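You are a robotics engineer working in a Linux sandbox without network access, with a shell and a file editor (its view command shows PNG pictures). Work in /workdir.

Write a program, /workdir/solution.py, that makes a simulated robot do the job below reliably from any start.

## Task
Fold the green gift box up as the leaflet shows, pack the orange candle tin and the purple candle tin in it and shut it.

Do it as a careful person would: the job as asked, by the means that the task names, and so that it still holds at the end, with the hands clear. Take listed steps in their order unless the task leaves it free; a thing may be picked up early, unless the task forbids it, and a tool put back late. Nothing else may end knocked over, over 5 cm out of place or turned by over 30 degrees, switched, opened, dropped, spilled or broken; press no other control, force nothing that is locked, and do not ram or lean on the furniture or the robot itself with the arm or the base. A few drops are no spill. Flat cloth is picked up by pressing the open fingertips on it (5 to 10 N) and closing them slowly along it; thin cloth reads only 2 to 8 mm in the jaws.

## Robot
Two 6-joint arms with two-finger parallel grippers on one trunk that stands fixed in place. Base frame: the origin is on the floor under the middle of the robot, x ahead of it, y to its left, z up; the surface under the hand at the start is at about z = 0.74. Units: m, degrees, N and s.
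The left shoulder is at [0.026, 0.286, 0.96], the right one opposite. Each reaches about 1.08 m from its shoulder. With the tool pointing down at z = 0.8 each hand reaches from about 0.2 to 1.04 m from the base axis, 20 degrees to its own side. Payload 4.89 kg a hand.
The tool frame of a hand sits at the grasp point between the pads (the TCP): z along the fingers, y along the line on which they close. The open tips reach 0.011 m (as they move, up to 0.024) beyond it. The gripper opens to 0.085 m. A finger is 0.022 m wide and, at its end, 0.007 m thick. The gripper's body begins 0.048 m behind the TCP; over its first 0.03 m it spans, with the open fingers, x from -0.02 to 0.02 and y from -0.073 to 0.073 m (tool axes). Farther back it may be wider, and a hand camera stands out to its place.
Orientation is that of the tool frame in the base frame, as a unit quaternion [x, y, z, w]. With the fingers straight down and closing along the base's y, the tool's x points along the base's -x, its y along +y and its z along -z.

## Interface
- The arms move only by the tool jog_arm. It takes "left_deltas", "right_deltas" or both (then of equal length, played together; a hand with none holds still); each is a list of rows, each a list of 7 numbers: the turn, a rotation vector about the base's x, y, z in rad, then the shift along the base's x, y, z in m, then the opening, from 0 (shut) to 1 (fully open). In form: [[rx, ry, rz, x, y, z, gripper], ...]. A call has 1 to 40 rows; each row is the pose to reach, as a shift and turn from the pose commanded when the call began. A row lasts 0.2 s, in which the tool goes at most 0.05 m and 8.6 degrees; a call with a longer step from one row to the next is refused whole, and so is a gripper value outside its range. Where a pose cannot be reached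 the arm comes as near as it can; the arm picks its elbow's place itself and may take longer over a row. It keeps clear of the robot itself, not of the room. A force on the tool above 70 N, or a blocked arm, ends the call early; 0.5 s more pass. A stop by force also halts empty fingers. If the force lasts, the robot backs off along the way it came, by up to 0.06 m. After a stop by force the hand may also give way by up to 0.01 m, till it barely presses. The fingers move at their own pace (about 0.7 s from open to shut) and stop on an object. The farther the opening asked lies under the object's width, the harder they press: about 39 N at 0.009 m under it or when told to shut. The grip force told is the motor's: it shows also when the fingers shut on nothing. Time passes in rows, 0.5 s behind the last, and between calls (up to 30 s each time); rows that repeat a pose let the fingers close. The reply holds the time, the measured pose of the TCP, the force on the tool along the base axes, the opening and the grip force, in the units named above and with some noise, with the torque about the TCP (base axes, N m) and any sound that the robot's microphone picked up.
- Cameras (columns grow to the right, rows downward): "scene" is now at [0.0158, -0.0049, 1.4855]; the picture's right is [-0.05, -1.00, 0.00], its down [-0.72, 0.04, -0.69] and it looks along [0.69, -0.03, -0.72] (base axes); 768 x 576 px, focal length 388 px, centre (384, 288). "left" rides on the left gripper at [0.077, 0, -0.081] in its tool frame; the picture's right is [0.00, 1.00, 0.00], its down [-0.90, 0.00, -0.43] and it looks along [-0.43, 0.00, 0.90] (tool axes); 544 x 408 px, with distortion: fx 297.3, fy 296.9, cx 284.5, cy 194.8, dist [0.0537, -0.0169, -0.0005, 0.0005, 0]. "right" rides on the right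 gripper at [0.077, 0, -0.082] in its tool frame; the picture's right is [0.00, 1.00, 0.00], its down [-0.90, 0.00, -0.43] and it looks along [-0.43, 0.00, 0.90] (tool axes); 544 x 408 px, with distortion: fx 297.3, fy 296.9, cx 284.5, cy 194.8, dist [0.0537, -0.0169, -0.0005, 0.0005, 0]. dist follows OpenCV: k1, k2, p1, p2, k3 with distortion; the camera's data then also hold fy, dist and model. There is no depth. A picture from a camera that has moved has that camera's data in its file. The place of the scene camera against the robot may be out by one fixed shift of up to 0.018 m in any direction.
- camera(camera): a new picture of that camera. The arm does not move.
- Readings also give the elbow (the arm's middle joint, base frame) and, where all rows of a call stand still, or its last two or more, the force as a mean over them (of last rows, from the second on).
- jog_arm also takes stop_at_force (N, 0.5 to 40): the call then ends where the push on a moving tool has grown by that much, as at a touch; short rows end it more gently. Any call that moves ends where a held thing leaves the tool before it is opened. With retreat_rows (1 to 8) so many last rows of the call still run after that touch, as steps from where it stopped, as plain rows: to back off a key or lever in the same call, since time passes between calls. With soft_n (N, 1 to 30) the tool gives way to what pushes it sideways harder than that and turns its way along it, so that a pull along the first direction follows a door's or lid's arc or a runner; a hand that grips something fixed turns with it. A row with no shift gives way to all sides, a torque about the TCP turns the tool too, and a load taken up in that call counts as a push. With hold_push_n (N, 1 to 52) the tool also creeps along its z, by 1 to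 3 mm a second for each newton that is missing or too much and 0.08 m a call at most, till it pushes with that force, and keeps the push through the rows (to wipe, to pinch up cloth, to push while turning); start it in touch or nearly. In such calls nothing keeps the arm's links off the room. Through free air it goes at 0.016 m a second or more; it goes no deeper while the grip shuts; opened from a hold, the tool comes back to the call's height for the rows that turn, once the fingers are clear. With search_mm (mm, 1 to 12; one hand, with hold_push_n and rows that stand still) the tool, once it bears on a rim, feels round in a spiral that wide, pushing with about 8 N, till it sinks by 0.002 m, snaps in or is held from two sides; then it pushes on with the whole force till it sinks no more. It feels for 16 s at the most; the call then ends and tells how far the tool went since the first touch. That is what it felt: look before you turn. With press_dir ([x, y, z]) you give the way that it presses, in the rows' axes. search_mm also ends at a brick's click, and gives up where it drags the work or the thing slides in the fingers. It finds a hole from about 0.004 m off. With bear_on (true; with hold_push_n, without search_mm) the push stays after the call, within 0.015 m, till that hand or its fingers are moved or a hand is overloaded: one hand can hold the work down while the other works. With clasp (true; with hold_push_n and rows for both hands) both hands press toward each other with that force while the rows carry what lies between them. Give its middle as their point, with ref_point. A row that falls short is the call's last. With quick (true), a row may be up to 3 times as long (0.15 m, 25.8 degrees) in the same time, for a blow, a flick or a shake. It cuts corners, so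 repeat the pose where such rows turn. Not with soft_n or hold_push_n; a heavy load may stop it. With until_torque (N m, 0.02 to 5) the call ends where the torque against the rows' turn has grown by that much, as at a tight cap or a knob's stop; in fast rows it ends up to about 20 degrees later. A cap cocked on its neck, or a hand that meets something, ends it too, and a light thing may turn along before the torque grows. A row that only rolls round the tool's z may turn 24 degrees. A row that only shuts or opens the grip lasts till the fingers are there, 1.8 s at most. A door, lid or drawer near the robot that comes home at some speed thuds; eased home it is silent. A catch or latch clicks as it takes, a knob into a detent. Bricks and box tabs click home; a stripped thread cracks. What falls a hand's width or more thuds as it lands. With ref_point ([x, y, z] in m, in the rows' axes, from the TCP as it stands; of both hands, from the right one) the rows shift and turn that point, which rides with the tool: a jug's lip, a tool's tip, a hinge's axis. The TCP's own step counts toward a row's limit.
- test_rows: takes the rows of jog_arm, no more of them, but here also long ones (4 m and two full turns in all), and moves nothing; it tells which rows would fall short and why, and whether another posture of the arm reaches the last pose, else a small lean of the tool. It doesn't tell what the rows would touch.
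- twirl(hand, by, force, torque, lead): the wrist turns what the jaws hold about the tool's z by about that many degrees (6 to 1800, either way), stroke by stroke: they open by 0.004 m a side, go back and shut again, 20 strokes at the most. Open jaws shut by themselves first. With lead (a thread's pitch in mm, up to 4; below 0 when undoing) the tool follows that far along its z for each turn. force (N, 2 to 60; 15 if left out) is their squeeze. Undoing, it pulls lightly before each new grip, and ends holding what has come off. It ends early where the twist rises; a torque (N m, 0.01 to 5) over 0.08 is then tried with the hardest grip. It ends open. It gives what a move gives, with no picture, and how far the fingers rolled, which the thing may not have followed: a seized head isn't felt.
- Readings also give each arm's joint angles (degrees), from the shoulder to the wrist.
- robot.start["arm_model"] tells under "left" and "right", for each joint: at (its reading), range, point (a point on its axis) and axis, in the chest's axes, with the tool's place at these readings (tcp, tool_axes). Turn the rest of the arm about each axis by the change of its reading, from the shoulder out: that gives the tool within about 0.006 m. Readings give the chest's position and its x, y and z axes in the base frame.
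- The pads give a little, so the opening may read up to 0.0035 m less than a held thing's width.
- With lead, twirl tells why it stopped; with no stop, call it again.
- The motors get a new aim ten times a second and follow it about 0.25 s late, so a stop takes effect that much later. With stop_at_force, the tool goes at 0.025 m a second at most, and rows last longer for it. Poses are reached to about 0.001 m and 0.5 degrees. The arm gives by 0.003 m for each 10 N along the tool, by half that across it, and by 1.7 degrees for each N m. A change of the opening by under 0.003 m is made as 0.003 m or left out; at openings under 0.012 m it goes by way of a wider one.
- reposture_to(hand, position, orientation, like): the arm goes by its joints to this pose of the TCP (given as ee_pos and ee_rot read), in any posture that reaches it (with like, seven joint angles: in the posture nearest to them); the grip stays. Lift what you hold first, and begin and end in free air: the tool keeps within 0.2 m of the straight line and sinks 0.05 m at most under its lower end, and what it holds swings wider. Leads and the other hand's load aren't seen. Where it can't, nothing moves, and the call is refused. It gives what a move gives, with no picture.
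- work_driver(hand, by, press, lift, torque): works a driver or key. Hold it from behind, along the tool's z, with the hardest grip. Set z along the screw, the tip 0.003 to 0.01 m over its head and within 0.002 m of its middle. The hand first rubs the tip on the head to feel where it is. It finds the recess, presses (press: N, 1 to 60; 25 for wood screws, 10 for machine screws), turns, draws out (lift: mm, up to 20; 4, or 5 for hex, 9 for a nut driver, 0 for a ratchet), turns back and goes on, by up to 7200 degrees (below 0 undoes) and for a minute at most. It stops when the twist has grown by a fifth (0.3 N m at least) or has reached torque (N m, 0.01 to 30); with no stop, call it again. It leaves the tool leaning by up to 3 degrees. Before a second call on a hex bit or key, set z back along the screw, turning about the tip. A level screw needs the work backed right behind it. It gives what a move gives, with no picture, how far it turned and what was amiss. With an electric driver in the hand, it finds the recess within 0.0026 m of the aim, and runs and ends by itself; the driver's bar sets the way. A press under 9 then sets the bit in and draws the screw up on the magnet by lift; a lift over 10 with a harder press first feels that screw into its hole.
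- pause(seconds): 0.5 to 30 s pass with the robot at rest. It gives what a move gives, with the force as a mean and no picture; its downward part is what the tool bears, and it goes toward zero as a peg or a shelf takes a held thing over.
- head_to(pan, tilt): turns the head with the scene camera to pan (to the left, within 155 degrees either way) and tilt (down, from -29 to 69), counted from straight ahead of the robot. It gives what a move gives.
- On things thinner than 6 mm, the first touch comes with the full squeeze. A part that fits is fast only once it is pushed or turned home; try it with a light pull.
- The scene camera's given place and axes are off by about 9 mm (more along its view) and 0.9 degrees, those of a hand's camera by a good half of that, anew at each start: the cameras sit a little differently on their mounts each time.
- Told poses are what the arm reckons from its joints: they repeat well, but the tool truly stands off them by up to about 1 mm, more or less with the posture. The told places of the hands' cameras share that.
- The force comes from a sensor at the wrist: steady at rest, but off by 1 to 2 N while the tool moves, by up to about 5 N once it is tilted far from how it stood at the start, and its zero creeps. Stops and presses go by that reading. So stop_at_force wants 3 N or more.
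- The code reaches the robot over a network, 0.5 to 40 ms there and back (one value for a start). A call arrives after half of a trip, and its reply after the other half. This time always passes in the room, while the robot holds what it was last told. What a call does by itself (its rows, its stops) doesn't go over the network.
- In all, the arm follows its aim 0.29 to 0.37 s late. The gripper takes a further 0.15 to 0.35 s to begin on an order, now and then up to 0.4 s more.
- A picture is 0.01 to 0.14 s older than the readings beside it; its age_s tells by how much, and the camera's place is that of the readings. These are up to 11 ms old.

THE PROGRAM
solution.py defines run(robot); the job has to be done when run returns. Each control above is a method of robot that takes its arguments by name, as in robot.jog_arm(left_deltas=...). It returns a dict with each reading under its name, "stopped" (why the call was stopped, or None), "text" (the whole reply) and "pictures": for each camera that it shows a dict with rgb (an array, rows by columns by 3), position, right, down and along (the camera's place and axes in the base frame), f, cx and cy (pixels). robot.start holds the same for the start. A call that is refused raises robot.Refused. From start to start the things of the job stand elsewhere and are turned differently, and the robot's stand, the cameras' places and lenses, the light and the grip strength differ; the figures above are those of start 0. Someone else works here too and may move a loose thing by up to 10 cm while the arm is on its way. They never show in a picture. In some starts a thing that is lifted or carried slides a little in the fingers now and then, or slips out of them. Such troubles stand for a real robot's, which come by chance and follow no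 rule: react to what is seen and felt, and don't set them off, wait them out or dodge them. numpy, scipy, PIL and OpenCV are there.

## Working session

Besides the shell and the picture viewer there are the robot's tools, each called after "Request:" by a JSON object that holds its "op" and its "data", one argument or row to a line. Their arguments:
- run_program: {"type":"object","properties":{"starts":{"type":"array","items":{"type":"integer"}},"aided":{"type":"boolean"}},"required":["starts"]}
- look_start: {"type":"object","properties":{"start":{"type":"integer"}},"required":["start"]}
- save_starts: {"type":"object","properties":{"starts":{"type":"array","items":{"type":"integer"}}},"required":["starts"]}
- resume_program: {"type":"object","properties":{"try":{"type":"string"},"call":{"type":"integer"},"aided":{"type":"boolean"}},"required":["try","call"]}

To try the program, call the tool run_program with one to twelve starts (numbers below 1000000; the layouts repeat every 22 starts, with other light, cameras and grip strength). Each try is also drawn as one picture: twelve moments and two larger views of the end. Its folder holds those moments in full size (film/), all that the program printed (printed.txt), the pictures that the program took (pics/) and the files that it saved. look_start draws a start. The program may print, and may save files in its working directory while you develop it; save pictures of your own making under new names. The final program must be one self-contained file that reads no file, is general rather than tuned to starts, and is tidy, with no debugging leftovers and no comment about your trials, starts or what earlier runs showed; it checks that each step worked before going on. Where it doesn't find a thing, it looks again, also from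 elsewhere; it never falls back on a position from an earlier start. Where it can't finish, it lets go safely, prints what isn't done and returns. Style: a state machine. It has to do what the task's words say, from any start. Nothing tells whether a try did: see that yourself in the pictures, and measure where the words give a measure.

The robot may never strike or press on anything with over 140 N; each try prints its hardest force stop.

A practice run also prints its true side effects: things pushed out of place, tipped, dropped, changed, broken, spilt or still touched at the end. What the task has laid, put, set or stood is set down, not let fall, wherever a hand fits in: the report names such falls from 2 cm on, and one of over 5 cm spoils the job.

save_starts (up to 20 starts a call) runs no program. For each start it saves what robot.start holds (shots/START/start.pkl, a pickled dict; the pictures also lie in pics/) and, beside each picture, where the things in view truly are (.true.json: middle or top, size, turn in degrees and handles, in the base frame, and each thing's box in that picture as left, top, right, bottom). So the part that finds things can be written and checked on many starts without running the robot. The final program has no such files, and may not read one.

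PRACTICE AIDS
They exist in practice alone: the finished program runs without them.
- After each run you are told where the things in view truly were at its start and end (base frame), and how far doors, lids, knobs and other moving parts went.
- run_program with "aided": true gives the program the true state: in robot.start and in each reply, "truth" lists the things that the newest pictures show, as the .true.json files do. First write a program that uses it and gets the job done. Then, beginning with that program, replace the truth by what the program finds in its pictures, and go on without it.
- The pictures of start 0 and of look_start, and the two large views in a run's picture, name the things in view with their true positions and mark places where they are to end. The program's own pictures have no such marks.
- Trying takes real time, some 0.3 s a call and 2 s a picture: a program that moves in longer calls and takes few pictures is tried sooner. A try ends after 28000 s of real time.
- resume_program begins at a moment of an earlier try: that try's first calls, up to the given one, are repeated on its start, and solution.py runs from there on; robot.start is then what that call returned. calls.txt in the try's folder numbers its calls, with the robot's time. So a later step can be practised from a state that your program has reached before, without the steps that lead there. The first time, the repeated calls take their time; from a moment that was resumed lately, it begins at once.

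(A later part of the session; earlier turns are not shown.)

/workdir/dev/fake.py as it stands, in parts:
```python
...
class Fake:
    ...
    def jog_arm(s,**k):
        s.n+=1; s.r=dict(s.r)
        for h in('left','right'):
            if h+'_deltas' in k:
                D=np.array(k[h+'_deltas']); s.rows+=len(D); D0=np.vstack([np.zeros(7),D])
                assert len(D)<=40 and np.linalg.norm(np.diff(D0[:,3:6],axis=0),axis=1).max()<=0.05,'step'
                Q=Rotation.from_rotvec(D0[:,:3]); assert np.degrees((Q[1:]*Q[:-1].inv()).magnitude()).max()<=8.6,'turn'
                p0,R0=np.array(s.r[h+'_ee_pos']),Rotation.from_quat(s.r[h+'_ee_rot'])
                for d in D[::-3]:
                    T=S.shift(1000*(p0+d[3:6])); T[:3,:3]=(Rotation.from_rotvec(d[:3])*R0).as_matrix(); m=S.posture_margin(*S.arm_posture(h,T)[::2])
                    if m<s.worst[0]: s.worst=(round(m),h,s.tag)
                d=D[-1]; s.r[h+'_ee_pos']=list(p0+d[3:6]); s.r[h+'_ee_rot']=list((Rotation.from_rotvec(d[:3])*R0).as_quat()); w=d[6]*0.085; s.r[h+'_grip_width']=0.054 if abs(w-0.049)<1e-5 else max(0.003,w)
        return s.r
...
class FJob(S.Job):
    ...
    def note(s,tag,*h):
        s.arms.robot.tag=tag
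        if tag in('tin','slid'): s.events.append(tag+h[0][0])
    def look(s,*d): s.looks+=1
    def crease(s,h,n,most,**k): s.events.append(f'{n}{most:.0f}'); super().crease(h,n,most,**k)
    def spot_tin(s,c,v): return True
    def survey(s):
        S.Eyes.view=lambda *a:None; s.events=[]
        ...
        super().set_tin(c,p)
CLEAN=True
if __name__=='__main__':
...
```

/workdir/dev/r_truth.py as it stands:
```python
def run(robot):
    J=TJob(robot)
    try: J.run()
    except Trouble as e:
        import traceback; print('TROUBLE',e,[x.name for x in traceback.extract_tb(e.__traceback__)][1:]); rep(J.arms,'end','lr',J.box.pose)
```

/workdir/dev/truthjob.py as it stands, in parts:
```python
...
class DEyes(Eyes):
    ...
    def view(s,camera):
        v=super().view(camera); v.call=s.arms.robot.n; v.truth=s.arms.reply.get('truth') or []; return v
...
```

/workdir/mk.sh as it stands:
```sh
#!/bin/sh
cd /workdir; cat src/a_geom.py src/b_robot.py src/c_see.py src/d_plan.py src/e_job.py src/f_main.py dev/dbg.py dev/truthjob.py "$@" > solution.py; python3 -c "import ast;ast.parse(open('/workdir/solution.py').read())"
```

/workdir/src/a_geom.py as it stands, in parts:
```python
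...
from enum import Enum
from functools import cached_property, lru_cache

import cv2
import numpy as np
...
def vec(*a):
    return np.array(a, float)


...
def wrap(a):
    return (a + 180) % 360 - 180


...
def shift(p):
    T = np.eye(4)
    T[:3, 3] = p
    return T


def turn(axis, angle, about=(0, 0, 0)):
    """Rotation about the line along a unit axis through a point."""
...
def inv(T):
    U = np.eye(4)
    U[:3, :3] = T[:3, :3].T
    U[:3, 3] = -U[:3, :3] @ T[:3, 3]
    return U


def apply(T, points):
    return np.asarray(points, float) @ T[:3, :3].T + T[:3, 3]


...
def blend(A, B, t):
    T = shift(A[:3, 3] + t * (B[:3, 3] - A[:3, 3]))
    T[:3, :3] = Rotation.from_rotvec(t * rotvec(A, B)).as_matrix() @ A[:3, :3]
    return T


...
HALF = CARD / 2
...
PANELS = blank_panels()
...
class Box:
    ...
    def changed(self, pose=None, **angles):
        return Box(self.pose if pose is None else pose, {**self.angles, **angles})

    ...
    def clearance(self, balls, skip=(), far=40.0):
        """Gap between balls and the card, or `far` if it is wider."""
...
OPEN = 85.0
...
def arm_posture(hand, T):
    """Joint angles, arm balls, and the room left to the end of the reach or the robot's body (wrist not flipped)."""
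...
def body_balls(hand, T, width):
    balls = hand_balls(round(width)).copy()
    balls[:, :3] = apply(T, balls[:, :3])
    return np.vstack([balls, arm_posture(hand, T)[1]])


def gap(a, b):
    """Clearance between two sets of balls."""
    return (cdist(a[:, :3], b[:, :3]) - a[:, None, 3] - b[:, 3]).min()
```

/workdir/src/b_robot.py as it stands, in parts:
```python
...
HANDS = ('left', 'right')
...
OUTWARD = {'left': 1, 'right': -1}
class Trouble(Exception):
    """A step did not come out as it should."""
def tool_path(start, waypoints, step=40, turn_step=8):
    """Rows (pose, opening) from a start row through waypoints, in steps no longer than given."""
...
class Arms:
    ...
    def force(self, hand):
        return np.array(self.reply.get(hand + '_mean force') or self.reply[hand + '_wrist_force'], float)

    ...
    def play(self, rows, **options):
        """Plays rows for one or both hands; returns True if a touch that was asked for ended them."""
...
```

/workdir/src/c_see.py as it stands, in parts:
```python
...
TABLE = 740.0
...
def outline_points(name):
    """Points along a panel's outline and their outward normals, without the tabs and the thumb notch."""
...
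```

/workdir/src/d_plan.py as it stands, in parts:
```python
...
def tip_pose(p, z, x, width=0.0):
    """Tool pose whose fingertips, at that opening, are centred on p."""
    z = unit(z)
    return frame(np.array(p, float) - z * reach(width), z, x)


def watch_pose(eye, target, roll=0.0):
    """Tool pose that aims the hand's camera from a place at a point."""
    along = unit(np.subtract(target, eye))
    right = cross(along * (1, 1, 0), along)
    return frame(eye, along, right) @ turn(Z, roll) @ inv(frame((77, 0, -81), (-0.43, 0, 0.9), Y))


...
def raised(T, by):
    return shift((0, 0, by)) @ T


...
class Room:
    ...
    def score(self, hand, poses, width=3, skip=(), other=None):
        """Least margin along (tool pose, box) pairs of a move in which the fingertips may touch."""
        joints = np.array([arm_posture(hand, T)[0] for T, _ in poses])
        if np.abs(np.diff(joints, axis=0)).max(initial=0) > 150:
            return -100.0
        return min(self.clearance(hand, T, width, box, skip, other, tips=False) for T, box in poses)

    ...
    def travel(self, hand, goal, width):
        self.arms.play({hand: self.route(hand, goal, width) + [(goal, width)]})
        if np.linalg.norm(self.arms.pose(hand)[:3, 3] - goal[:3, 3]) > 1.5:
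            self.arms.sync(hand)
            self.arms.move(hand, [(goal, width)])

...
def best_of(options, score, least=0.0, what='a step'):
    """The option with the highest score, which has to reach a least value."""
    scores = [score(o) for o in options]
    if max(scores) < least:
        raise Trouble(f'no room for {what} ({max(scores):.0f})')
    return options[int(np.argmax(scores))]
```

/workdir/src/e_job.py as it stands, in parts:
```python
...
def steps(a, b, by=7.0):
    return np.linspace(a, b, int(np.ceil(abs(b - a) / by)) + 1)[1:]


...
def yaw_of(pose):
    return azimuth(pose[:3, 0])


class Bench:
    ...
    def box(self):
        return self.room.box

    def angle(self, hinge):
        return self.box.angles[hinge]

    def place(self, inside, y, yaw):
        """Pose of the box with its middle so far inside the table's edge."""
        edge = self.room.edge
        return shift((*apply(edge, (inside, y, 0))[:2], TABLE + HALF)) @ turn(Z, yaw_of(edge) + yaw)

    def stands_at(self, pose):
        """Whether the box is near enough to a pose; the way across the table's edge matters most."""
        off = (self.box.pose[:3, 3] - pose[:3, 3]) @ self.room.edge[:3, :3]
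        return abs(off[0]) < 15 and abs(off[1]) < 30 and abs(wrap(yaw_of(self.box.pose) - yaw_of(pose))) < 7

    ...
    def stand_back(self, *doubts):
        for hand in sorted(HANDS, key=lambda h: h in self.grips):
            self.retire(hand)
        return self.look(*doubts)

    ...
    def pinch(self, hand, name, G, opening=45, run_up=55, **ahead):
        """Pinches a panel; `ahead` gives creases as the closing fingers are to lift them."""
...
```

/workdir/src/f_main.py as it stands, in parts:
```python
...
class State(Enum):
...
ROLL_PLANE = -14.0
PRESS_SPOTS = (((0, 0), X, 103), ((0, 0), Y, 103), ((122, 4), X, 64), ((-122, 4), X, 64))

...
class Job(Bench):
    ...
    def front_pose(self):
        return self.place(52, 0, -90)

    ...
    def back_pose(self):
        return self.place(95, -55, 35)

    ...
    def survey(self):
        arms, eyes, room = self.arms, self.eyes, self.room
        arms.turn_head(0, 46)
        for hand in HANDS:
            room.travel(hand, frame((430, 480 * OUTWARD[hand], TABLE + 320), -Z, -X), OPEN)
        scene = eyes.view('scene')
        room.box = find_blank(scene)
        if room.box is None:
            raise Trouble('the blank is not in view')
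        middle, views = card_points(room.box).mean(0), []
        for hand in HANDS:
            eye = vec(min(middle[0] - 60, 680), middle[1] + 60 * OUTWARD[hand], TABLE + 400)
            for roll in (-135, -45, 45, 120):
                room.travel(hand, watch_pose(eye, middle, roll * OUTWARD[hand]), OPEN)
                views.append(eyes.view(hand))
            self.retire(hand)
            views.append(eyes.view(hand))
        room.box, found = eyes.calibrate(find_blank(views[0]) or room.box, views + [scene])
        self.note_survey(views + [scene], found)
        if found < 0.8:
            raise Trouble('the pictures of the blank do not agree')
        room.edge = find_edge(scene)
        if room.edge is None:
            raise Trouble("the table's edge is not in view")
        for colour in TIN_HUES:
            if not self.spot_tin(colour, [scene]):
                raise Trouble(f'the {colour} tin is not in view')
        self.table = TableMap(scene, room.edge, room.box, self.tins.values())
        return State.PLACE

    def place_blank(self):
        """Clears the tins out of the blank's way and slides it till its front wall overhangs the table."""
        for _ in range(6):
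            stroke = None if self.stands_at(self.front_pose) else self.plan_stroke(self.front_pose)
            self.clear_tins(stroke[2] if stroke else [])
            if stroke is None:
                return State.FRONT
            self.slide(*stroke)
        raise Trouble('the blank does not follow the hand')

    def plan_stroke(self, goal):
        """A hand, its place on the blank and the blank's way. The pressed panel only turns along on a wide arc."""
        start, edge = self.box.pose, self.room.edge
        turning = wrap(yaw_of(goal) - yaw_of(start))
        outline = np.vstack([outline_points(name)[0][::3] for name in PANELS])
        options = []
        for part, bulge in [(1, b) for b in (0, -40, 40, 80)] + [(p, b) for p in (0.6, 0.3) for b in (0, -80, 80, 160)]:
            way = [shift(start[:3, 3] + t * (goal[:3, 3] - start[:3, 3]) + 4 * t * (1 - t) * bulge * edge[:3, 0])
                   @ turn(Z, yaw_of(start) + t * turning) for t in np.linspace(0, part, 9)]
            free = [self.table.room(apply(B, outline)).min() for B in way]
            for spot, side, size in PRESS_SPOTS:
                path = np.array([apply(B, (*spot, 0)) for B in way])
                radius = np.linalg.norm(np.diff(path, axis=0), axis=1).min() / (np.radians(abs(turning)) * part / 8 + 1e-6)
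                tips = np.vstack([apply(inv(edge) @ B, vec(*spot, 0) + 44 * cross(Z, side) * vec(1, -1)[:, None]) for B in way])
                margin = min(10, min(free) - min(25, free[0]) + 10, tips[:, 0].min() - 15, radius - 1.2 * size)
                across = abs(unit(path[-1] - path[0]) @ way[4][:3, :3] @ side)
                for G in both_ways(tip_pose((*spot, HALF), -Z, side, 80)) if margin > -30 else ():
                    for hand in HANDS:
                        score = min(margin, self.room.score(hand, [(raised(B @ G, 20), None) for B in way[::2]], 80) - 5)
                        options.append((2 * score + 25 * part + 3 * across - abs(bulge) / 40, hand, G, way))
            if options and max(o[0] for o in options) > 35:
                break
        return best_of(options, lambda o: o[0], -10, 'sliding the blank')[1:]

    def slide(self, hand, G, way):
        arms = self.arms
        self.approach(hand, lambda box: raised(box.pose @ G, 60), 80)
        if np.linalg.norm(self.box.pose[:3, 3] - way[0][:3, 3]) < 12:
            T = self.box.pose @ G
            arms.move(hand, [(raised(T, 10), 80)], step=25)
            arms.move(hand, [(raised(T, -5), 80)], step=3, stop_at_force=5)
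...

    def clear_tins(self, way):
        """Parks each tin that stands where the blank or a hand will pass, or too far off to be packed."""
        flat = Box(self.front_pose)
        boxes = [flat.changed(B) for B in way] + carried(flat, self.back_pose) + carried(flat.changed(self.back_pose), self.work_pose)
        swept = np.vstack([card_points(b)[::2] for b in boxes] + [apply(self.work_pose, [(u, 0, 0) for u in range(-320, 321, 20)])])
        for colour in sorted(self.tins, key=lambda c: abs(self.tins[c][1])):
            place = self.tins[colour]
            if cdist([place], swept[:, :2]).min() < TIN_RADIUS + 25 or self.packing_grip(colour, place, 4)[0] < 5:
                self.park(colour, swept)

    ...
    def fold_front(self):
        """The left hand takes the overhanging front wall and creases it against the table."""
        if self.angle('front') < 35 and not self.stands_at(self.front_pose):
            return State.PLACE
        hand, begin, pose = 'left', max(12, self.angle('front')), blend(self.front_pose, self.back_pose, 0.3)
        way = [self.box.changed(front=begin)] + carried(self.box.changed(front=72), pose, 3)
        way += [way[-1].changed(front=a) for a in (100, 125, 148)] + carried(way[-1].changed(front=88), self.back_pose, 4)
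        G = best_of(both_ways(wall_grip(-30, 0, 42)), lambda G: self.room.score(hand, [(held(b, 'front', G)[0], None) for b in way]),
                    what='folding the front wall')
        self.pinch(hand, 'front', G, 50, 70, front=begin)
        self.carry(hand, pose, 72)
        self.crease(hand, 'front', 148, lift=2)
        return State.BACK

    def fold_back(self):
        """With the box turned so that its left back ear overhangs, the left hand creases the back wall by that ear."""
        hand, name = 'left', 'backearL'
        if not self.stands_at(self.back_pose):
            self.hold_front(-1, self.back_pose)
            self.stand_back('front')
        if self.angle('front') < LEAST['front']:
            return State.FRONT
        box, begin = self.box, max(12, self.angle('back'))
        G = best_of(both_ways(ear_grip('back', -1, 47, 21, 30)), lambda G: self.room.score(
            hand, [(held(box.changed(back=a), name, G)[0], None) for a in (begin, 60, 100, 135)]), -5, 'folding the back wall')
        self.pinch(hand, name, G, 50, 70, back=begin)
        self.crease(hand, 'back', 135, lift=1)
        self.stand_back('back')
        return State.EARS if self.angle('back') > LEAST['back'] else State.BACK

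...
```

```bash
cd /workdir; python3 - <<'E'
p='src/f_main.py'; s=open(p).read()
def rep(a,b):
    global s
    assert a in s, a
    s=s.replace(a,b)
rep("return self.place(52, 0, -90)","return self.place(56, -50, -100)")
rep("return self.place(95, -55, 35)","return self.place(97, -85, 28)")
rep("self.pinch(hand, 'front', G, 50, 70, front=begin)","self.pinch(hand, 'front', G, 50, 38, front=begin)")
rep("self.pinch(hand, name, G, 50, 70, back=begin)","self.pinch(hand, name, G, 50, 52, back=begin)")
rep("max(12, self.angle('front')), blend(self.front_pose, self.back_pose, 0.3)","max(13, self.angle('front')), self.place(68, -20, -54)")
rep("PRESS_SPOTS = (((0, 0), X, 103), ((0, 0), Y, 103), ((122, 4), X, 64), ((-122, 4), X, 64))",
    "PRESS_SPOTS = np.array([(-190, 12, 0), (190, 12, 0), (-122, 15, 0), (122, 15, 0), (0, -88, 0), (0, 200, 0)], float)")
a=s.index("    def place_blank(self):"); b=s.index("    def clear_tins(self, way):")
s=s[:a]+'''    def place_blank(self):
        """Clears the tins out of the blank's way and slides it till its front wall overhangs the table."""
        for _ in range(5):
            if self.stands_at(self.front_pose):
                self.clear_tins([])
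                return State.FRONT
            way, grips = self.plan_stroke(self.front_pose)
            self.clear_tins(way)
            self.slide(way, grips)
        raise Trouble('the blank does not follow the hands')

    def plan_stroke(self, goal):
        """The blank's way to a pose, or as much of it as two hands can do at once, and where they press on it."""
        start, edge, room = self.box.pose, self.room.edge, self.room
        turning = wrap(yaw_of(goal) - yaw_of(start))
        outline = np.vstack([outline_points(name)[0][::3] for name in PANELS])

        def press(hand, spot, way):
            inside = min(apply(inv(edge) @ B, spot)[0] for B in way)
            out = OUTWARD[hand] * way[2][1, :3]
            grips = [tip_pose(spot + HALF * Z, -Z, turn(Z, a)[:3, :3] @ out) for a in (0, -60, 60)]
            scores = [room.score(hand, [(raised(B @ G, 20), None) for B in way], 0) for G in grips]
            return min(max(scores), inside - 20), grips[int(np.argmax(np.minimum(scores, 20)))]
        options = []
        for part, bulge in [(p, b) for p in (1, 0.7, 0.5, 0.3) for b in (0, -50, 50, 100)]:
            way = [shift(start[:3, 3] + t * (goal[:3, 3] - start[:3, 3]) + 4 * t * (1 - t) * bulge * edge[:3, 0])
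                   @ turn(Z, yaw_of(start) + t * turning) for t in np.linspace(0, part, 9)]
            free = [self.table.room(apply(B, outline)).min() for B in way]
            presses = [[(spot, *press(hand, spot, way[::2])) for spot in PRESS_SPOTS] for hand in HANDS]
            for (a, left_margin, L), (b, right_margin, R) in product(*presses):
                span, margin = np.linalg.norm(a - b), min(12, left_margin, right_margin, min(free) - min(25, free[0]) + 12)
                if span > 220 and margin > -15:
                    apart = min(gap(body_balls('left', B @ L, 0), body_balls('right', B @ R, 0)) for B in way[::4])
                    options.append((2 * min(margin, apart - 40) + 25 * part + span / 100 - abs(bulge) / 40, way, {'left': L, 'right': R}))
            if any(score > 25 + 25 * part for score, _, _ in options):
                break
        return best_of(options, lambda o: o[0], 0, 'sliding the blank')[1:]

    def slide(self, way, grips):
        """Both hands press their shut fingertips on the blank and draw it along."""
        arms = self.arms

        def both(poses, sunk, **pace):
            arms.play({h: tool_path(arms.aim[h], [(raised(B @ grips[h], -sunk[h]), 0) for B in poses], **pace) for h in HANDS})
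        for hand in HANDS:
            self.room.travel(hand, raised(way[0] @ grips[hand], 60), 0)
        self.look()
        if self.stands_at(way[0]):
            both([self.box.pose], dict.fromkeys(HANDS, -8), step=25)
            both([self.box.pose] * 3, dict.fromkeys(HANDS, 3), step=3)
            sunk = {h: 3 + np.clip((12 - arms.force(h)[2]) / 3, -3, 4) for h in HANDS}
            self.note('touch', *HANDS)
            length = max(np.linalg.norm((way[-1] @ G - way[0] @ G)[:3, 3]) for G in grips.values())
            fine = [blend(A, B, t) for A, B in zip(way, way[1:]) for t in steps(0, 1, 60 / (length + 1))]
            both([self.box.pose] + fine + way[-1:], sunk)
            self.room.box = self.box.changed(way[-1])
            self.note('slid', *HANDS)
            both(way[-1:], dict.fromkeys(HANDS, -40), step=15)
        self.stand_back()

'''+s[b:]
rep("""            eye = vec(min(middle[0] - 60, 680), middle[1] + 60 * OUTWARD[hand], TABLE + 400)
            for roll in (-135, -45, 45, 120):
                room.travel(hand, watch_pose(eye, middle, roll * OUTWARD[hand]), OPEN)
                views.append(eyes.view(hand))
""","""            eye = vec(min(middle[0] - 60, 680), middle[1] + 60 * OUTWARD[hand], TABLE + 400)
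            for roll in (-135, -45, 45, 120):
                poses = [watch_pose(eye + back * vec(-1, OUTWARD[hand], -0.3), middle, roll * OUTWARD[hand]) for back in range(0, 200, 20)]
                for T in [T for T in poses if room.clearance(hand, T, OPEN) > 15][:1]:
                    room.travel(hand, T, OPEN)
                    views.append(eyes.view(hand))
""")
open(p,'w').write(s)
p='src/a_geom.py'; s=open(p).read()
rep("from functools import cached_property, lru_cache\n","from functools import cached_property, lru_cache\nfrom itertools import product\n")
open(p,'w').write(s)
p='src/d_plan.py'; s=open(p).read()
rep("""    if max(scores) < least:
        raise Trouble(f'no room for {what} ({max(scores):.0f})')""","""    if max(scores, default=-np.inf) < least:
        raise Trouble(f'no room for {what} ({max(scores, default=0):.0f})')""")
open(p,'w').write(s)
p='dev/fake.py'; s=open(p).read()
rep("if tag in('tin','slid'): s.events.append(tag+h[0][0])","if tag in('tin','slid'): s.events.append(tag+(h[0][0] if tag=='tin' else '%.0f'%S.yaw_of(s.box.pose)))")
rep("def crease(s,h,n,most,**k): s.events.append(f'{n}{most:.0f}'); super().crease(h,n,most,**k)","def crease(s,h,n,most,**k):\n        if n[-1] in 'Lk': s.events.append(f'{most:.0f}')\n        super().crease(h,n,most,**k)")
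open(p,'w').write(s)
E
./mk.sh dev/r_truth.py; python3 dev/fake.py $(seq 0 21) | cut -c1-200
```

```text
0 ok 224 1693 34 4.8 (-5, 'left', 'crease') edge 576 0.2 tinr [ 738 -296]->[ 767 -329] slid-100 135 112 140 tinl tinr 142 98
1 ok 224 1702 34 4.7 (-5, 'left', 'crease') edge 577 0.1 tinr [ 661 -201]->[ 737 -344] slid-100 135 112 140 tinl tinr 142 98
2 ok 240 1932 38 7.2 (-5, 'left', 'crease') edge 577 -0.1 tinr [ 706 -179]->[ 781 -315] slid-1 slid-51 slid-100 135 112 140 tinl tinr 142 98
3 ok 224 1712 34 4.0 (-5, 'left', 'crease') edge 577 0.1 tinr [ 892 -168]->[ 901 -224] slid-100 135 112 140 tinl tinr 142 98
4 ok 214 1637 34 3.7 (-5, 'left', 'crease') edge 577 0.0 slid-100 135 112 140 tinl tinr 142 98
5 ok 223 1682 34 4.0 (9, 'left', 'EARS') edge 626 -0.1 tinr [ 984 -430]->[ 949 -405] slid-100 135 112 140 tinl tinr 142 104
6 ok 223 1658 34 4.7 (-5, 'left', 'crease') edge 576 -0.2 tinl [765 252]->[736 284] slid-100 135 112 140 tinl tinr 142 98
7 ok 213 1612 34 4.1 (-5, 'left', 'crease') edge 577 -0.1 slid-100 135 112 140 tinl tinr 142 98
8 ok 223 1689 34 4.3 (-5, 'left', 'crease') edge 576 -0.0 tinr [ 905 -120]->[ 901 -225] slid-100 135 112 140 tinl tinr 142 98
9 ok 224 1705 34 3.8 (8, 'left', 'EARS') edge 627 -0.2 tinr [ 968 -136]->[ 950 -226] slid-100 135 112 140 tinl tinr 142 104
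10 ok 223 1650 34 4.5 (-6, 'left', 'crease') edge 575 -0.2 tinl [921 158]->[901 238] slid-100 135 112 140 tinl tinr 142 98
11 ok 224 1710 34 4.5 (-5, 'left', 'crease') edge 576 0.1 tinr [982 -11]->[ 901 -224] slid-100 135 112 140 tinl tinr 142 98
12 ok 223 1681 34 4.5 (-5, 'left', 'crease') edge 576 -0.0 tinr [ 708 -274]->[ 736 -345] slid-100 135 112 140 tinl tinr 142 98
13 ok 233 1701 34 4.3 (9, 'left', 'EARS') edge 625 -0.0 tinl [781 218]->[785 299] tinr [1014 -314]->[ 950 -315] slid-100 135 112 140 tinl tinr 142 104
14 ok 223 1677 34 4.4 (-5, 'left', 'crease') edge 577 0.5 tinr [ 816 -259]->[ 814 -297] slid-99 135 112 140 tinl tinr 142 98
15 ok 234 1741 34 4.6 (-6, 'left', 'crease') edge 575 -0.1 tinr [ 780 -218]->[ 809 -300] tinl [698 341]->[735 344] slid-100 135 112 140 tinl tinr 142 98
16 ok 229 1863 38 6.2 (-6, 'left', 'crease') edge 575 -0.0 slid9 slid-67 slid-100 135 112 140 tinl tinr 142 98
17 ok 213 1605 34 4.1 (-6, 'left', 'crease') edge 575 -0.1 slid-100 135 112 140 tinl tinr 142 98
18 ok 233 1729 34 4.9 (-5, 'left', 'crease') edge 577 0.2 tinr [ 713 -228]->[ 782 -314] tinl [872 237]->[870 286] slid-100 135 112 140 tinl tinr 142 98
19 ok 233 1718 34 4.2 (8, 'left', 'EARS') edge 627 -0.1 tinr [ 736 -313]->[ 771 -345] tinl [730 323]->[772 329] slid-100 135 112 140 tinl tinr 142 104
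20 ok 234 1751 34 4.9 (-6, 'left', 'crease') edge 576 -0.2 tinl [751 232]->[736 284] tinr [ 675 -253]->[ 734 -345] slid-100 135 112 140 tinl tinr 142 98
21 ok 224 1698 34 4.9 (-5, 'left', 'crease') edge 577 -0.3 tinr [ 748 -229]->[ 780 -315] slid-100 135 112 140 tinl tinr 142 98
```

```bash
cd /workdir; python3 - <<'E'
p='dev/fake.py'; s=open(p).read()
s=s.replace("if m<s.worst[0]: s.worst=(round(m),h,s.tag)","if m<s.worst[0]: import traceback; s.worst=(round(m),h,'/'.join(x.name for x in traceback.extract_stack()[2:-3]),np.round(S.arm_posture(h,T)[0]).astype(int).tolist(),round(S.arm_posture(h,T)[2]))")
s=s.replace("    def look(s,*d): s.looks+=1","""    def look(s,*d):
        s.looks+=1
        if 'back' in d and not s.locked: s.room.box=s.box.changed(back=BACK)""").replace("CLEAN=True","CLEAN=True; import os; BACK=float(os.environ.get('BACK',76))")
open(p,'w').write(s)
E
python3 dev/fake.py 0 5 | cut -c1-250; BACK=66 python3 dev/fake.py 0 5 | cut -c1-250
```

```text
0 ok 224 1683 34 4.4 (-5, 'left', 'fold_back/stand_back/retire/unpinch/move', [54, 44, 95, 152, 136, -102], -5) edge 576 0.2 tinr [ 738 -296]->[ 767 -329] slid-100 135 118 140 tinl tinr 142 98
5 ok 223 1667 34 3.7 (12, 'right', 'fold_sides/raise_side/move', [-3, 46, 101, 141, 30, -7], 291) edge 626 -0.1 tinr [ 984 -430]->[ 949 -405] slid-100 135 118 140 tinl tinr 142 104
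0 ok 224 1678 34 4.2 (-5, 'left', 'fold_back/stand_back/retire/unpinch/move', [54, 44, 95, 152, 136, -102], -5) edge 576 0.2 tinr [ 738 -296]->[ 767 -329] slid-100 135 118 140 tinl tinr 142 98
5 ok 223 1664 34 3.6 (12, 'right', 'fold_sides/raise_side/move', [-3, 46, 101, 141, 30, -7], 291) edge 626 -0.1 tinr [ 984 -430]->[ 949 -405] slid-100 135 118 140 tinl tinr 142 104
```

```bash
cd /workdir; ls; wc -l src/*.py dev/*.py; cat src/a_geom.py
```

```text
dev
mk.sh
pics
runs
shots
solution.py
src
start0
   269 src/a_geom.py
   117 src/b_robot.py
   331 src/c_see.py
   133 src/d_plan.py
   270 src/e_job.py
   419 src/f_main.py
     4 dev/blob.py
    18 dev/common.py
    47 dev/dbg.py
    19 dev/e1.py
    12 dev/e10.py
    48 dev/e11.py
    22 dev/e12.py
    20 dev/e13.py
     9 dev/e14.py
    20 dev/e15.py
    37 dev/e16.py
    18 dev/e17.py
    42 dev/e18.py
    16 dev/e19.py
    18 dev/e2.py
    13 dev/e20.py
     7 dev/e21.py
    24 dev/e22.py
    22 dev/e23.py
    11 dev/e24.py
     5 dev/e25.py
    10 dev/e26.py
    11 dev/e27.py
     7 dev/e28.py
     7 dev/e29.py
    15 dev/e3.py
    24 dev/e30.py
    24 dev/e31.py
    25 dev/e4.py
    21 dev/e5.py
    18 dev/e6.py
    31 dev/e7.py
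    21 dev/e8.py
    14 dev/e9.py
    59 dev/fake.py
    20 dev/g1.py
    20 dev/g2.py
    15 dev/g3.py
    12 dev/g4.py
    24 dev/h1.py
    27 dev/h2.py
    18 dev/h3.py
    13 dev/h4.py
    20 dev/h5.py
    15 dev/h6.py
    39 dev/kin.py
    56 dev/lib0.py
     6 dev/mkresume.py
    10 dev/mont.py
    19 dev/p1.py
    16 dev/p2.py
    13 dev/p3.py
     4 dev/r_res.py
     5 dev/r_truth.py
    21 dev/t1.py
     4 dev/t2.py
    33 dev/t3.py
     5 dev/t4.py
    10 dev/t5.py
    16 dev/t6.py
    18 dev/t7.py
    19 dev/t8.py
    55 dev/truthjob.py
    45 dev/x1.py
    22 dev/x2.py
    16 dev/x3.py
  2874 total
"""Fold the green gift box, pack the two candle tins in it and shut it.

Lengths are in mm and angles in degrees, except at the robot's interface.
The box frame has u to the right, v toward the lid and z up; its origin is the
middle of the base, in the mid-plane of the card.
"""
import re
from collections import Counter
from enum import Enum
from functools import cached_property, lru_cache
from itertools import product

import cv2
import numpy as np
from scipy.spatial.distance import cdist
from scipy.spatial.transform import Rotation

# ------------------------------------------------------------------ geometry

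X, Y, Z = np.eye(3)


def vec(*a):
    return np.array(a, float)


def unit(v):
    v = np.asarray(v, float)
    return v / np.linalg.norm(v)


def sin(a):
    return np.sin(np.radians(a))


def cos(a):
    return np.cos(np.radians(a))


def azimuth(v):
    return np.degrees(np.arctan2(v[1], v[0]))


def wrap(a):
    return (a + 180) % 360 - 180


def cross(a, b):
    return np.array([a[1] * b[2] - a[2] * b[1], a[2] * b[0] - a[0] * b[2], a[0] * b[1] - a[1] * b[0]])


def shift(p):
    T = np.eye(4)
    T[:3, 3] = p
    return T


def turn(axis, angle, about=(0, 0, 0)):
    """Rotation about the line along a unit axis through a point."""
    x, y, z = axis
    K = np.array([[0, -z, y], [z, 0, -x], [-y, x, 0]])
    T = np.eye(4)
    T[:3, :3] += sin(angle) * K + (1 - cos(angle)) * K @ K
    T[:3, 3] = about - T[:3, :3] @ about
    return T


def frame(p, z, x):
    """Pose at p with its z axis along z and its x axis as near as can be to x."""
    z = unit(z)
    x = unit(x - z * np.dot(x, z))
    T = shift(p)
    T[:3, :3] = np.column_stack([x, cross(z, x), z])
    return T


def inv(T):
    U = np.eye(4)
    U[:3, :3] = T[:3, :3].T
    U[:3, 3] = -U[:3, :3] @ T[:3, 3]
    return U


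def apply(T, points):
    return np.asarray(points, float) @ T[:3, :3].T + T[:3, 3]


def rotvec(A, B):
    """Rotation vector (rad, base axes) that takes pose A's axes to pose B's."""
    return Rotation.from_matrix(B[:3, :3] @ A[:3, :3].T).as_rotvec()


def blend(A, B, t):
    T = shift(A[:3, 3] + t * (B[:3, 3] - A[:3, 3]))
    T[:3, :3] = Rotation.from_rotvec(t * rotvec(A, B)).as_matrix() @ A[:3, :3]
    return T


# ------------------------------------------------------------------ the box

CARD = 2.9
HALF = CARD / 2


class Panel:
    """A convex piece of the blank, hinged to its parent. `out` points from the hinge into it."""

    def __init__(self, parent, hinge, out, outline):
        self.parent, self.hinge, self.out = parent, vec(*hinge, 0), vec(*out, 0)
        self.axis = cross(self.out, Z)
        pts = np.array(outline, float)
        if np.sum(pts[:, 0] * np.roll(pts[:, 1], -1) - pts[:, 1] * np.roll(pts[:, 0], -1)) < 0:
            pts = pts[::-1]
        self.outline = pts
        self.corners = np.column_stack([pts, np.zeros(len(pts))])
        self.low, self.high = self.corners.min(0) - HALF, self.corners.max(0) + HALF


def blank_panels():
    def both(half):
        return half + [(-u, v) for u, v in half[::-1]]

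    panels = {
        'base': Panel(None, (0, 0), (1, 0), both([(88.3, -54), (88.3, 54)])),
        'front': Panel('base', (0, -54), (0, -1), both([(85, -120.5), (85, -54)])),
        'back': Panel('base', (0, 54), (0, 1), both([(85, 54), (85, 121.2)])),
        'lid': Panel('back', (0, 121.2), (0, 1), both([(76.5, 121.2), (76.5, 225.5)])),
        'tuck': Panel('lid', (0, 225.5), (0, 1),
                      both([(71, 225.5), (71, 262), (69, 272), (63.5, 280), (56, 284.3), (47, 285.5)])),
    }
    ear = [(85, 57), (130, 57), (133.5, 61), (133.5, 103), (109, 116.3), (85, 118)]
    wing = [(76.5, 123), (88, 126), (100, 132), (110, 140), (121, 151.5), (133.5, 168.5), (133.5, 198), (76.5, 218)]
    for s, side in ((1, 'R'), (-1, 'L')):
        def add(name, parent, u, outline):
            panels[name + side] = Panel(parent, (s * u, 0), (s, 0), [(s * a, b) for a, b in outline])
        add('frontear', 'front', 85, [(u, -v) for u, v in ear])
        add('backear', 'back', 85, ear)
        add('wing', 'lid', 76.5, wing)
        add('outer', 'base', 88.3, [(88.3, -55), (155.3, -55), (155.3, 55), (88.3, 55)])
        add('top', 'outer' + side, 155.3, [(155.3, -51), (162.1, -51), (162.1, 51), (155.3, 51)])
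        add('inner', 'top' + side, 162.1, [(162.1, -51), (225.5, -47.7), (225.5, 47.7), (162.1, 51)])
    return panels


PANELS = blank_panels()
SIDE = {1: 'R', -1: 'L'}


class Box:
    """Where the box stands (pose of its frame) and how far each of its creases is folded."""

    def __init__(self, pose, angles=None):
        self.pose = pose
        self.angles = {name: 0.0 for name in PANELS}
        self.angles.update(angles or {})

    def changed(self, pose=None, **angles):
        return Box(self.pose if pose is None else pose, {**self.angles, **angles})

    @cached_property
    def frames(self):
        """For each panel, the map from its place in the flat blank to the robot's base frame."""
        out = {}
        for name, p in PANELS.items():
            out[name] = self.pose if p.parent is None else out[p.parent] @ turn(p.axis, self.angles[name], p.hinge)
        return out

    def clearance(self, balls, skip=(), far=40.0):
        """Gap between balls and the card, or `far` if it is wider."""
        for name, T in self.frames.items():
            if name not in skip:
                panel = PANELS[name]
                q = (balls[:, :3] - T[:3, 3]) @ T[:3, :3]
                near = (np.maximum(panel.low - q, q - panel.high).max(1) - balls[:, 3]) < far
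                if near.any():
                    far = min(far, (panel_distance(panel, q[near]) - balls[near, 3]).min())
        return far


def panel_distance(panel, q):
    a = panel.outline
    e = np.roll(a, -1, 0) - a
    d = q[:, None, :2] - a
    t = np.clip((d * e).sum(2) / (e * e).sum(1), 0, 1)
    flat = np.linalg.norm(d - t[..., None] * e, axis=2).min(1)
    flat[(e[:, 0] * d[..., 1] - e[:, 1] * d[..., 0] >= 0).all(1)] = 0
    return np.hypot(flat, np.maximum(np.abs(q[:, 2]) - HALF, 0))


# ------------------------------------------------------------------ hands and arms

OPEN = 85.0
SHOULDER = vec(60, -420, 960)
JOINT_LOW, JOINT_HIGH = vec(-170, -95, 2, -66, -170, -175), vec(170, 112, 158, 273, 170, 175)


def reach(width):
    """How far the fingertips stand beyond the TCP at an opening."""
    return np.sqrt(57.5 ** 2 - (width / 2 - 5.7) ** 2) - 33.5


@lru_cache(None)
def hand_balls(width):
    """The gripper and its camera as balls (x, y, z, radius) in the tool frame."""
    d, h = reach(width), width / 2
    knuckle = vec(52 + 0.13 * width, -64 - 0.1 * width)
    finger = [(x, h + 3.5, d - z, 3.5) for x in (-7.5, 0, 7.5) for z in (3.5, 12, 22, 32)]
    finger += [(x, h + 8, d - z, r) for x in (-4, 4) for z, r in ((10, 4), (20, 5), (31, 6.5))]
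    finger += [(x, h + y, d - z, 7) for x in (-7, 7) for y, z in ((7, 44), (16, 47.5), (25, 51))]
    for t in (0, 0.33, 0.66):
        finger += [(x, (h + 7) * (1 - t) + 13.2 * t, (d - 44) * (1 - t) - 77.5 * t, 7) for x in (-13, 13)]
    for t in (0.33, 0.66, 1):
        finger += [(x, *(vec(h + 25, d - 51) * (1 - t) + knuckle * t), 9) for x in (-5, 5)]
    finger += [(0, *(knuckle * 0.5 + vec(30.6, -84) * 0.5), 13)]
    balls = finger + [(x, -y, z, r) for x, y, z, r in finger]
    balls += [(x, y, -60, 11) for x in (-9, 9) for y in (-10, 10)]
    balls += [(0, y, -85, 24) for y in (-20, 0, 20)] + [(0, 0, -112, 38), (0, 0, -140, 39)]
    balls += [(-42, y, z, 16) for y in (-10, 10) for z in (-98, -113)]
    balls += [(50, 0, -120, 14)] + [(80, y, -98, 21) for y in (-10, 10)]
    return np.array(balls, float)


MIRROR = np.diag([1.0, -1, 1, 1])


def arm_posture(hand, T):
    """Joint angles, arm balls, and the room left to the end of the reach or the robot's body (wrist not flipped)."""
    if hand == 'left':
        T = MIRROR @ T @ MIRROR
    x, z = T[:3, 0], T[:3, 2]
    wrist = T[:3, 3] - 242 * z
    w = wrist - SHOULDER
    q1 = azimuth(w) - np.degrees(np.arcsin(min(1, 134 / np.hypot(w[0], w[1]))))
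    e, n = vec(cos(q1), sin(q1), 0), vec(-sin(q1), cos(q1), 0)
    link = unit(cross(z, n))
    bend = wrist - 100 * link
    r, h = (bend - SHOULDER) @ e, bend[2] - SHOULDER[2]
    span = np.hypot(r, h)
    q3 = np.degrees(np.arccos(np.clip((span ** 2 - 425 ** 2 - 392 ** 2) / (2 * 425 * 392), -1, 1)))
    q2 = azimuth((h, r)) - azimuth((425 + 392 * cos(q3), 392 * sin(q3)))
    q4 = q2 + q3 + azimuth((link @ e, link[2]))
    q5 = np.degrees(np.arccos(np.clip(z @ n, -1, 1)))
    q6 = azimuth((-x @ link, -x @ cross(z, link)))
    elbow = SHOULDER + 425 * (e * sin(q2) + Z * cos(q2))
    chain = [(elbow + 138 * n, elbow + 7 * n, 62, 3), (elbow + 7 * n, bend - 127 * n, 46, 9),
             (bend - 160 * n, bend + 20 * n, 44, 6), (bend - 20 * link, wrist, 44, 4),
             (wrist - 20 * z, wrist + 70 * z, 42, 4)]
    balls = np.vstack([np.column_stack([np.linspace(a, b, k), np.full(k, rad)]) for a, b, rad, k in chain])
    if hand == 'left':
        balls[:, 1] *= -1
    to_trunk = np.maximum(balls[12:, 0] - balls[12:, 3] - 155, balls[12:, 2] - 1020).min()
    to_head = np.hypot(*balls[0, :2]) - 165
    return vec(q1, q2, q3, q4, q5, q6), balls, min(812 - span, to_trunk, to_head)


def posture_margin(q, spare):
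    """Roughly the degrees or mm left before a joint's end, the end of the room or the wrist's singularity."""
    return min((q - JOINT_LOW).min(), (JOINT_HIGH - q).min(), spare, q[4] - 18, 162 - q[4])


def body_balls(hand, T, width):
    balls = hand_balls(round(width)).copy()
    balls[:, :3] = apply(T, balls[:, :3])
    return np.vstack([balls, arm_posture(hand, T)[1]])


def gap(a, b):
    """Clearance between two sets of balls."""
    return (cdist(a[:, :3], b[:, :3]) - a[:, None, 3] - b[:, 3]).min()
```

```bash
cd /workdir; cat src/b_robot.py src/d_plan.py
```

```text
# ------------------------------------------------------------------ the robot

HANDS = ('left', 'right')
OTHER = {'left': 'right', 'right': 'left'}
OUTWARD = {'left': 1, 'right': -1}


class Trouble(Exception):
    """A step did not come out as it should."""


def tool_path(start, waypoints, step=40, turn_step=8):
    """Rows (pose, opening) from a start row through waypoints, in steps no longer than given."""
    rows, (T0, w0) = [], start
    for T1, w1 in waypoints:
        n = max(np.linalg.norm(T1[:3, 3] - T0[:3, 3]) / step, np.degrees(np.linalg.norm(rotvec(T0, T1))) / turn_step)
        n = max(1, int(np.ceil(n - 1e-6)))
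        rows += [(blend(T0, T1, k / n), w0 + (w1 - w0) * k / n) for k in range(1, n + 1)]
        T0, w0 = T1, w1
    return rows


class Arms:
    """Moves the hands through absolute poses and keeps the latest readings."""

    def __init__(self, robot):
        self.robot, self.reply = robot, robot.start
        self.aim = {h: (self.pose(h), min(OPEN, self.width(h))) for h in HANDS}
        self.loads = {}
        self.clicks = 0

    def pose(self, hand):
        T = shift(1000 * np.array(self.reply[hand + '_ee_pos']))
        T[:3, :3] = Rotation.from_quat(self.reply[hand + '_ee_rot']).as_matrix()
        return T

    def width(self, hand):
        return 1000 * self.reply[hand + '_grip_width']

    def force(self, hand):
        return np.array(self.reply.get(hand + '_mean force') or self.reply[hand + '_wrist_force'], float)

    def sync(self, hand):
        self.aim[hand] = (self.pose(hand), self.aim[hand][1])

    def play(self, rows, **options):
        """Plays rows for one or both hands; returns True if a touch that was asked for ended them."""
        total = max(len(r) for r in rows.values())
        rows = {h: r + r[-1:] * (total - len(r)) for h, r in rows.items()}
        done = alarms = 0
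        while done < total:
            n = min(40, total - done)
            for h, r in rows.items():
                turned = [np.linalg.norm(rotvec(self.aim[h][0], T)) > 2.8 for T, _ in r[done:done + n]]
                n = turned.index(True) if any(turned) else n
            self.jog({h: r[done:done + n] for h, r in rows.items()}, options)
            stopped = self.reply['stopped']
            if stopped and 'left the tool' in stopped and alarms < 5:
                alarms += 1
                self.check_loads()
                done += int(re.search(r'row (\d+)', stopped).group(1)) - 1
                for h, r in rows.items():
                    self.aim[h] = (self.pose(h), r[done][1])
                    self.jog({h: tool_path(self.aim[h], [r[done]], 20, 6)}, {})
                    self.aim[h] = r[done]
                continue
            done += n
            self.check_loads()
            astray = False
            for h, r in rows.items():
                self.aim[h] = r[done - 1]
                short = (np.linalg.norm(self.pose(h)[:3, 3] - r[done - 1][0][:3, 3]) > 15
                         or np.linalg.norm(rotvec(self.pose(h), r[done - 1][0])) > 0.12)
                if short or stopped or 'hold_push_n' in options:
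                    self.sync(h)
                astray |= short
            if stopped and 'stop_at_force' in options and 'blocked' not in stopped:
                return True
            if stopped or (astray and not options):
                raise Trouble(stopped or 'a hand did not get where it was sent')
        return False

    def jog(self, rows, options):
        deltas = {h + '_deltas': [[*rotvec(self.aim[h][0], T).tolist(),
                                   *((T[:3, 3] - self.aim[h][0][:3, 3]) / 1000).tolist(),
                                   float(np.clip(w / OPEN, 0, 1))] for T, w in r] for h, r in rows.items()}
        self.take(self.robot.jog_arm(**deltas, **options))

    def take(self, reply):
        self.reply = reply
        self.clicks += sum(line.count('click') for line in reply['text'].splitlines() if line.startswith('heard'))

    def check_loads(self):
        for hand, least in self.loads.items():
            if self.width(hand) < least:
                for h in HANDS:
                    self.sync(h)
                raise Trouble(f'the {hand} hand lost what it held')

    def move(self, hand, waypoints, step=40, turn_step=8, **options):
        return self.play({hand: tool_path(self.aim[hand], waypoints, step, turn_step)}, **options)

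    def grip(self, hand, width):
        return self.play({hand: [(self.aim[hand][0], width)]})

    def pause(self, seconds):
        self.take(self.robot.pause(seconds=seconds))

    def turn_head(self, pan, tilt):
        self.take(self.robot.head_to(pan=pan, tilt=tilt))

    def picture(self, camera):
        reply = self.robot.camera(camera=camera)
        self.take({**self.reply, **reply})
        return reply['pictures'][camera]


# ------------------------------------------------------------------ keeping clear

def tip_pose(p, z, x, width=0.0):
    """Tool pose whose fingertips, at that opening, are centred on p."""
    z = unit(z)
    return frame(np.array(p, float) - z * reach(width), z, x)


def watch_pose(eye, target, roll=0.0):
    """Tool pose that aims the hand's camera from a place at a point."""
    along = unit(np.subtract(target, eye))
    right = cross(along * (1, 1, 0), along)
    return frame(eye, along, right) @ turn(Z, roll) @ inv(frame((77, 0, -81), (-0.43, 0, 0.9), Y))


def flipped(T):
    """The same grasp with the hand's camera on the other side."""
    return T @ turn(Z, 180)


def backed(T, by):
    return T @ shift((0, 0, -by))


def raised(T, by):
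    return shift((0, 0, by)) @ T


def swing(hand, A, B, t):
    """A pose between two others that lets the last wrist joint go the way it can."""
    z = unit((1 - t) * A[:3, 2] + t * B[:3, 2] - Z * t * (1 - t) * max(0, -A[:3, 2] @ B[:3, 2]) * 4)
    T = frame((1 - t) * A[:3, 3] + t * B[:3, 3], z, X if abs(z[0]) < 0.9 else Y)
    roll = (1 - t) * arm_posture(hand, A)[0][5] + t * arm_posture(hand, B)[0][5] - arm_posture(hand, T)[0][5]
    return T @ turn(Z, roll if hand == 'right' else -roll)


class Room:
    """What the hands have to keep clear of, and ways through it."""

    def __init__(self, arms):
        self.arms = arms
        self.edge = None
        self.box = None
        self.things = np.zeros((0, 4))

    def balls(self, hand):
        return body_balls(hand, *self.arms.aim[hand])

    def clearance(self, hand, T, width, box=None, skip=(), other=None, tips=True):
        """Least margin of a pose to the arm's limits, the table, the box, the other arm and things."""
        q, _, spare = arm_posture(hand, T)
        balls = body_balls(hand, T, width)
        if not tips:
            balls = balls[balls[:, 3] > 6.6]
        over = balls[:, 2] - TABLE
        if self.edge is not None:
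            outside = np.maximum(0, -apply(inv(self.edge), balls[:, :3])[:, 0])
            over = np.where(outside > 0, np.hypot(outside, np.maximum(over, 0)), over)
        margins = [posture_margin(q, spare), (over - balls[:, 3]).min()]
        near = balls[balls[:, 2] - balls[:, 3] < TABLE + 330]
        if box is not None and len(near):
            margins.append(box.clearance(near, skip))
        if other is not None:
            margins.append(gap(balls, other) - 8)
        if len(self.things) and len(near):
            margins.append(gap(near, self.things))
        return min(margins)

    def score(self, hand, poses, width=3, skip=(), other=None):
        """Least margin along (tool pose, box) pairs of a move in which the fingertips may touch."""
        joints = np.array([arm_posture(hand, T)[0] for T, _ in poses])
        if np.abs(np.diff(joints, axis=0)).max(initial=0) > 150:
            return -100.0
        return min(self.clearance(hand, T, width, box, skip, other, tips=False) for T, box in poses)

    def free_rows(self, hand, stops, width):
        rows, (A, _) = [], self.arms.aim[hand]
        for B in stops:
            n = int(np.ceil(max(np.linalg.norm(B[:3, 3] - A[:3, 3]) / 45,
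                                np.degrees(np.arccos(np.clip(A[:3, 2] @ B[:3, 2], -1, 1))) / 8,
                                abs(arm_posture(hand, A)[0][5] - arm_posture(hand, B)[0][5]) / 8, 1)))
            rows += tool_path((A, width), [(swing(hand, A, B, k / n), width) for k in range(1, n + 1)], 48, 8.4)
            A = B
        return rows

    def route(self, hand, goal, width):
        """Rows that take a hand through free air to a pose: the first way that is clear, else the best."""
        start, other = self.arms.aim[hand][0], self.balls(OTHER[hand])
        ends = [self.clearance(hand, T, width, self.box, other=other) for T in (start, goal)]
        ways = [[goal]]
        for top in (TABLE + 140, TABLE + 220, TABLE + 300):
            a, b = (raised(T, max(0, top - T[2, 3])) for T in (start, goal))
            ways += [[b, goal], [a, goal], [a, b, goal]]
            for out in (280, 420):
                via = swing(hand, a, b, 0.5)
                via = frame((560, OUTWARD[hand] * out, via[2, 3]), -Z, via[:3, 0])
                ways += [[via, goal], [a, via, b, goal]]
        best = None
        for way in ways:
            rows = self.free_rows(hand, way, width)
            worst = 1e9
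            for T, _ in rows[:-1]:
                allowed = min(12, *(e - 1 + 0.15 * np.linalg.norm(T[:3, 3] - E[:3, 3]) for e, E in zip(ends, (start, goal))))
                worst = min(worst, self.clearance(hand, T, width, self.box, other=other) - allowed)
                if best and worst < best[0]:
                    break
            if best is None or worst > best[0]:
                best = (worst, rows)
            if worst >= 0:
                break
        if best[0] < -8:
            raise Trouble(f'no clear way for the {hand} hand')
        return best[1]

    def travel(self, hand, goal, width):
        self.arms.play({hand: self.route(hand, goal, width) + [(goal, width)]})
        if np.linalg.norm(self.arms.pose(hand)[:3, 3] - goal[:3, 3]) > 1.5:
            self.arms.sync(hand)
            self.arms.move(hand, [(goal, width)])

    def rest_pose(self, hand):
        """Out of the way, with the camera on the box."""
        return watch_pose((520, 430 * OUTWARD[hand], TABLE + 390), self.box.pose[:3, 3] + 50 * Z + 40 * self.box.pose[:3, 1])


def best_of(options, score, least=0.0, what='a step'):
    """The option with the highest score, which has to reach a least value."""
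    scores = [score(o) for o in options]
    if max(scores, default=-np.inf) < least:
        raise Trouble(f'no room for {what} ({max(scores, default=0):.0f})')
    return options[int(np.argmax(scores))]
```

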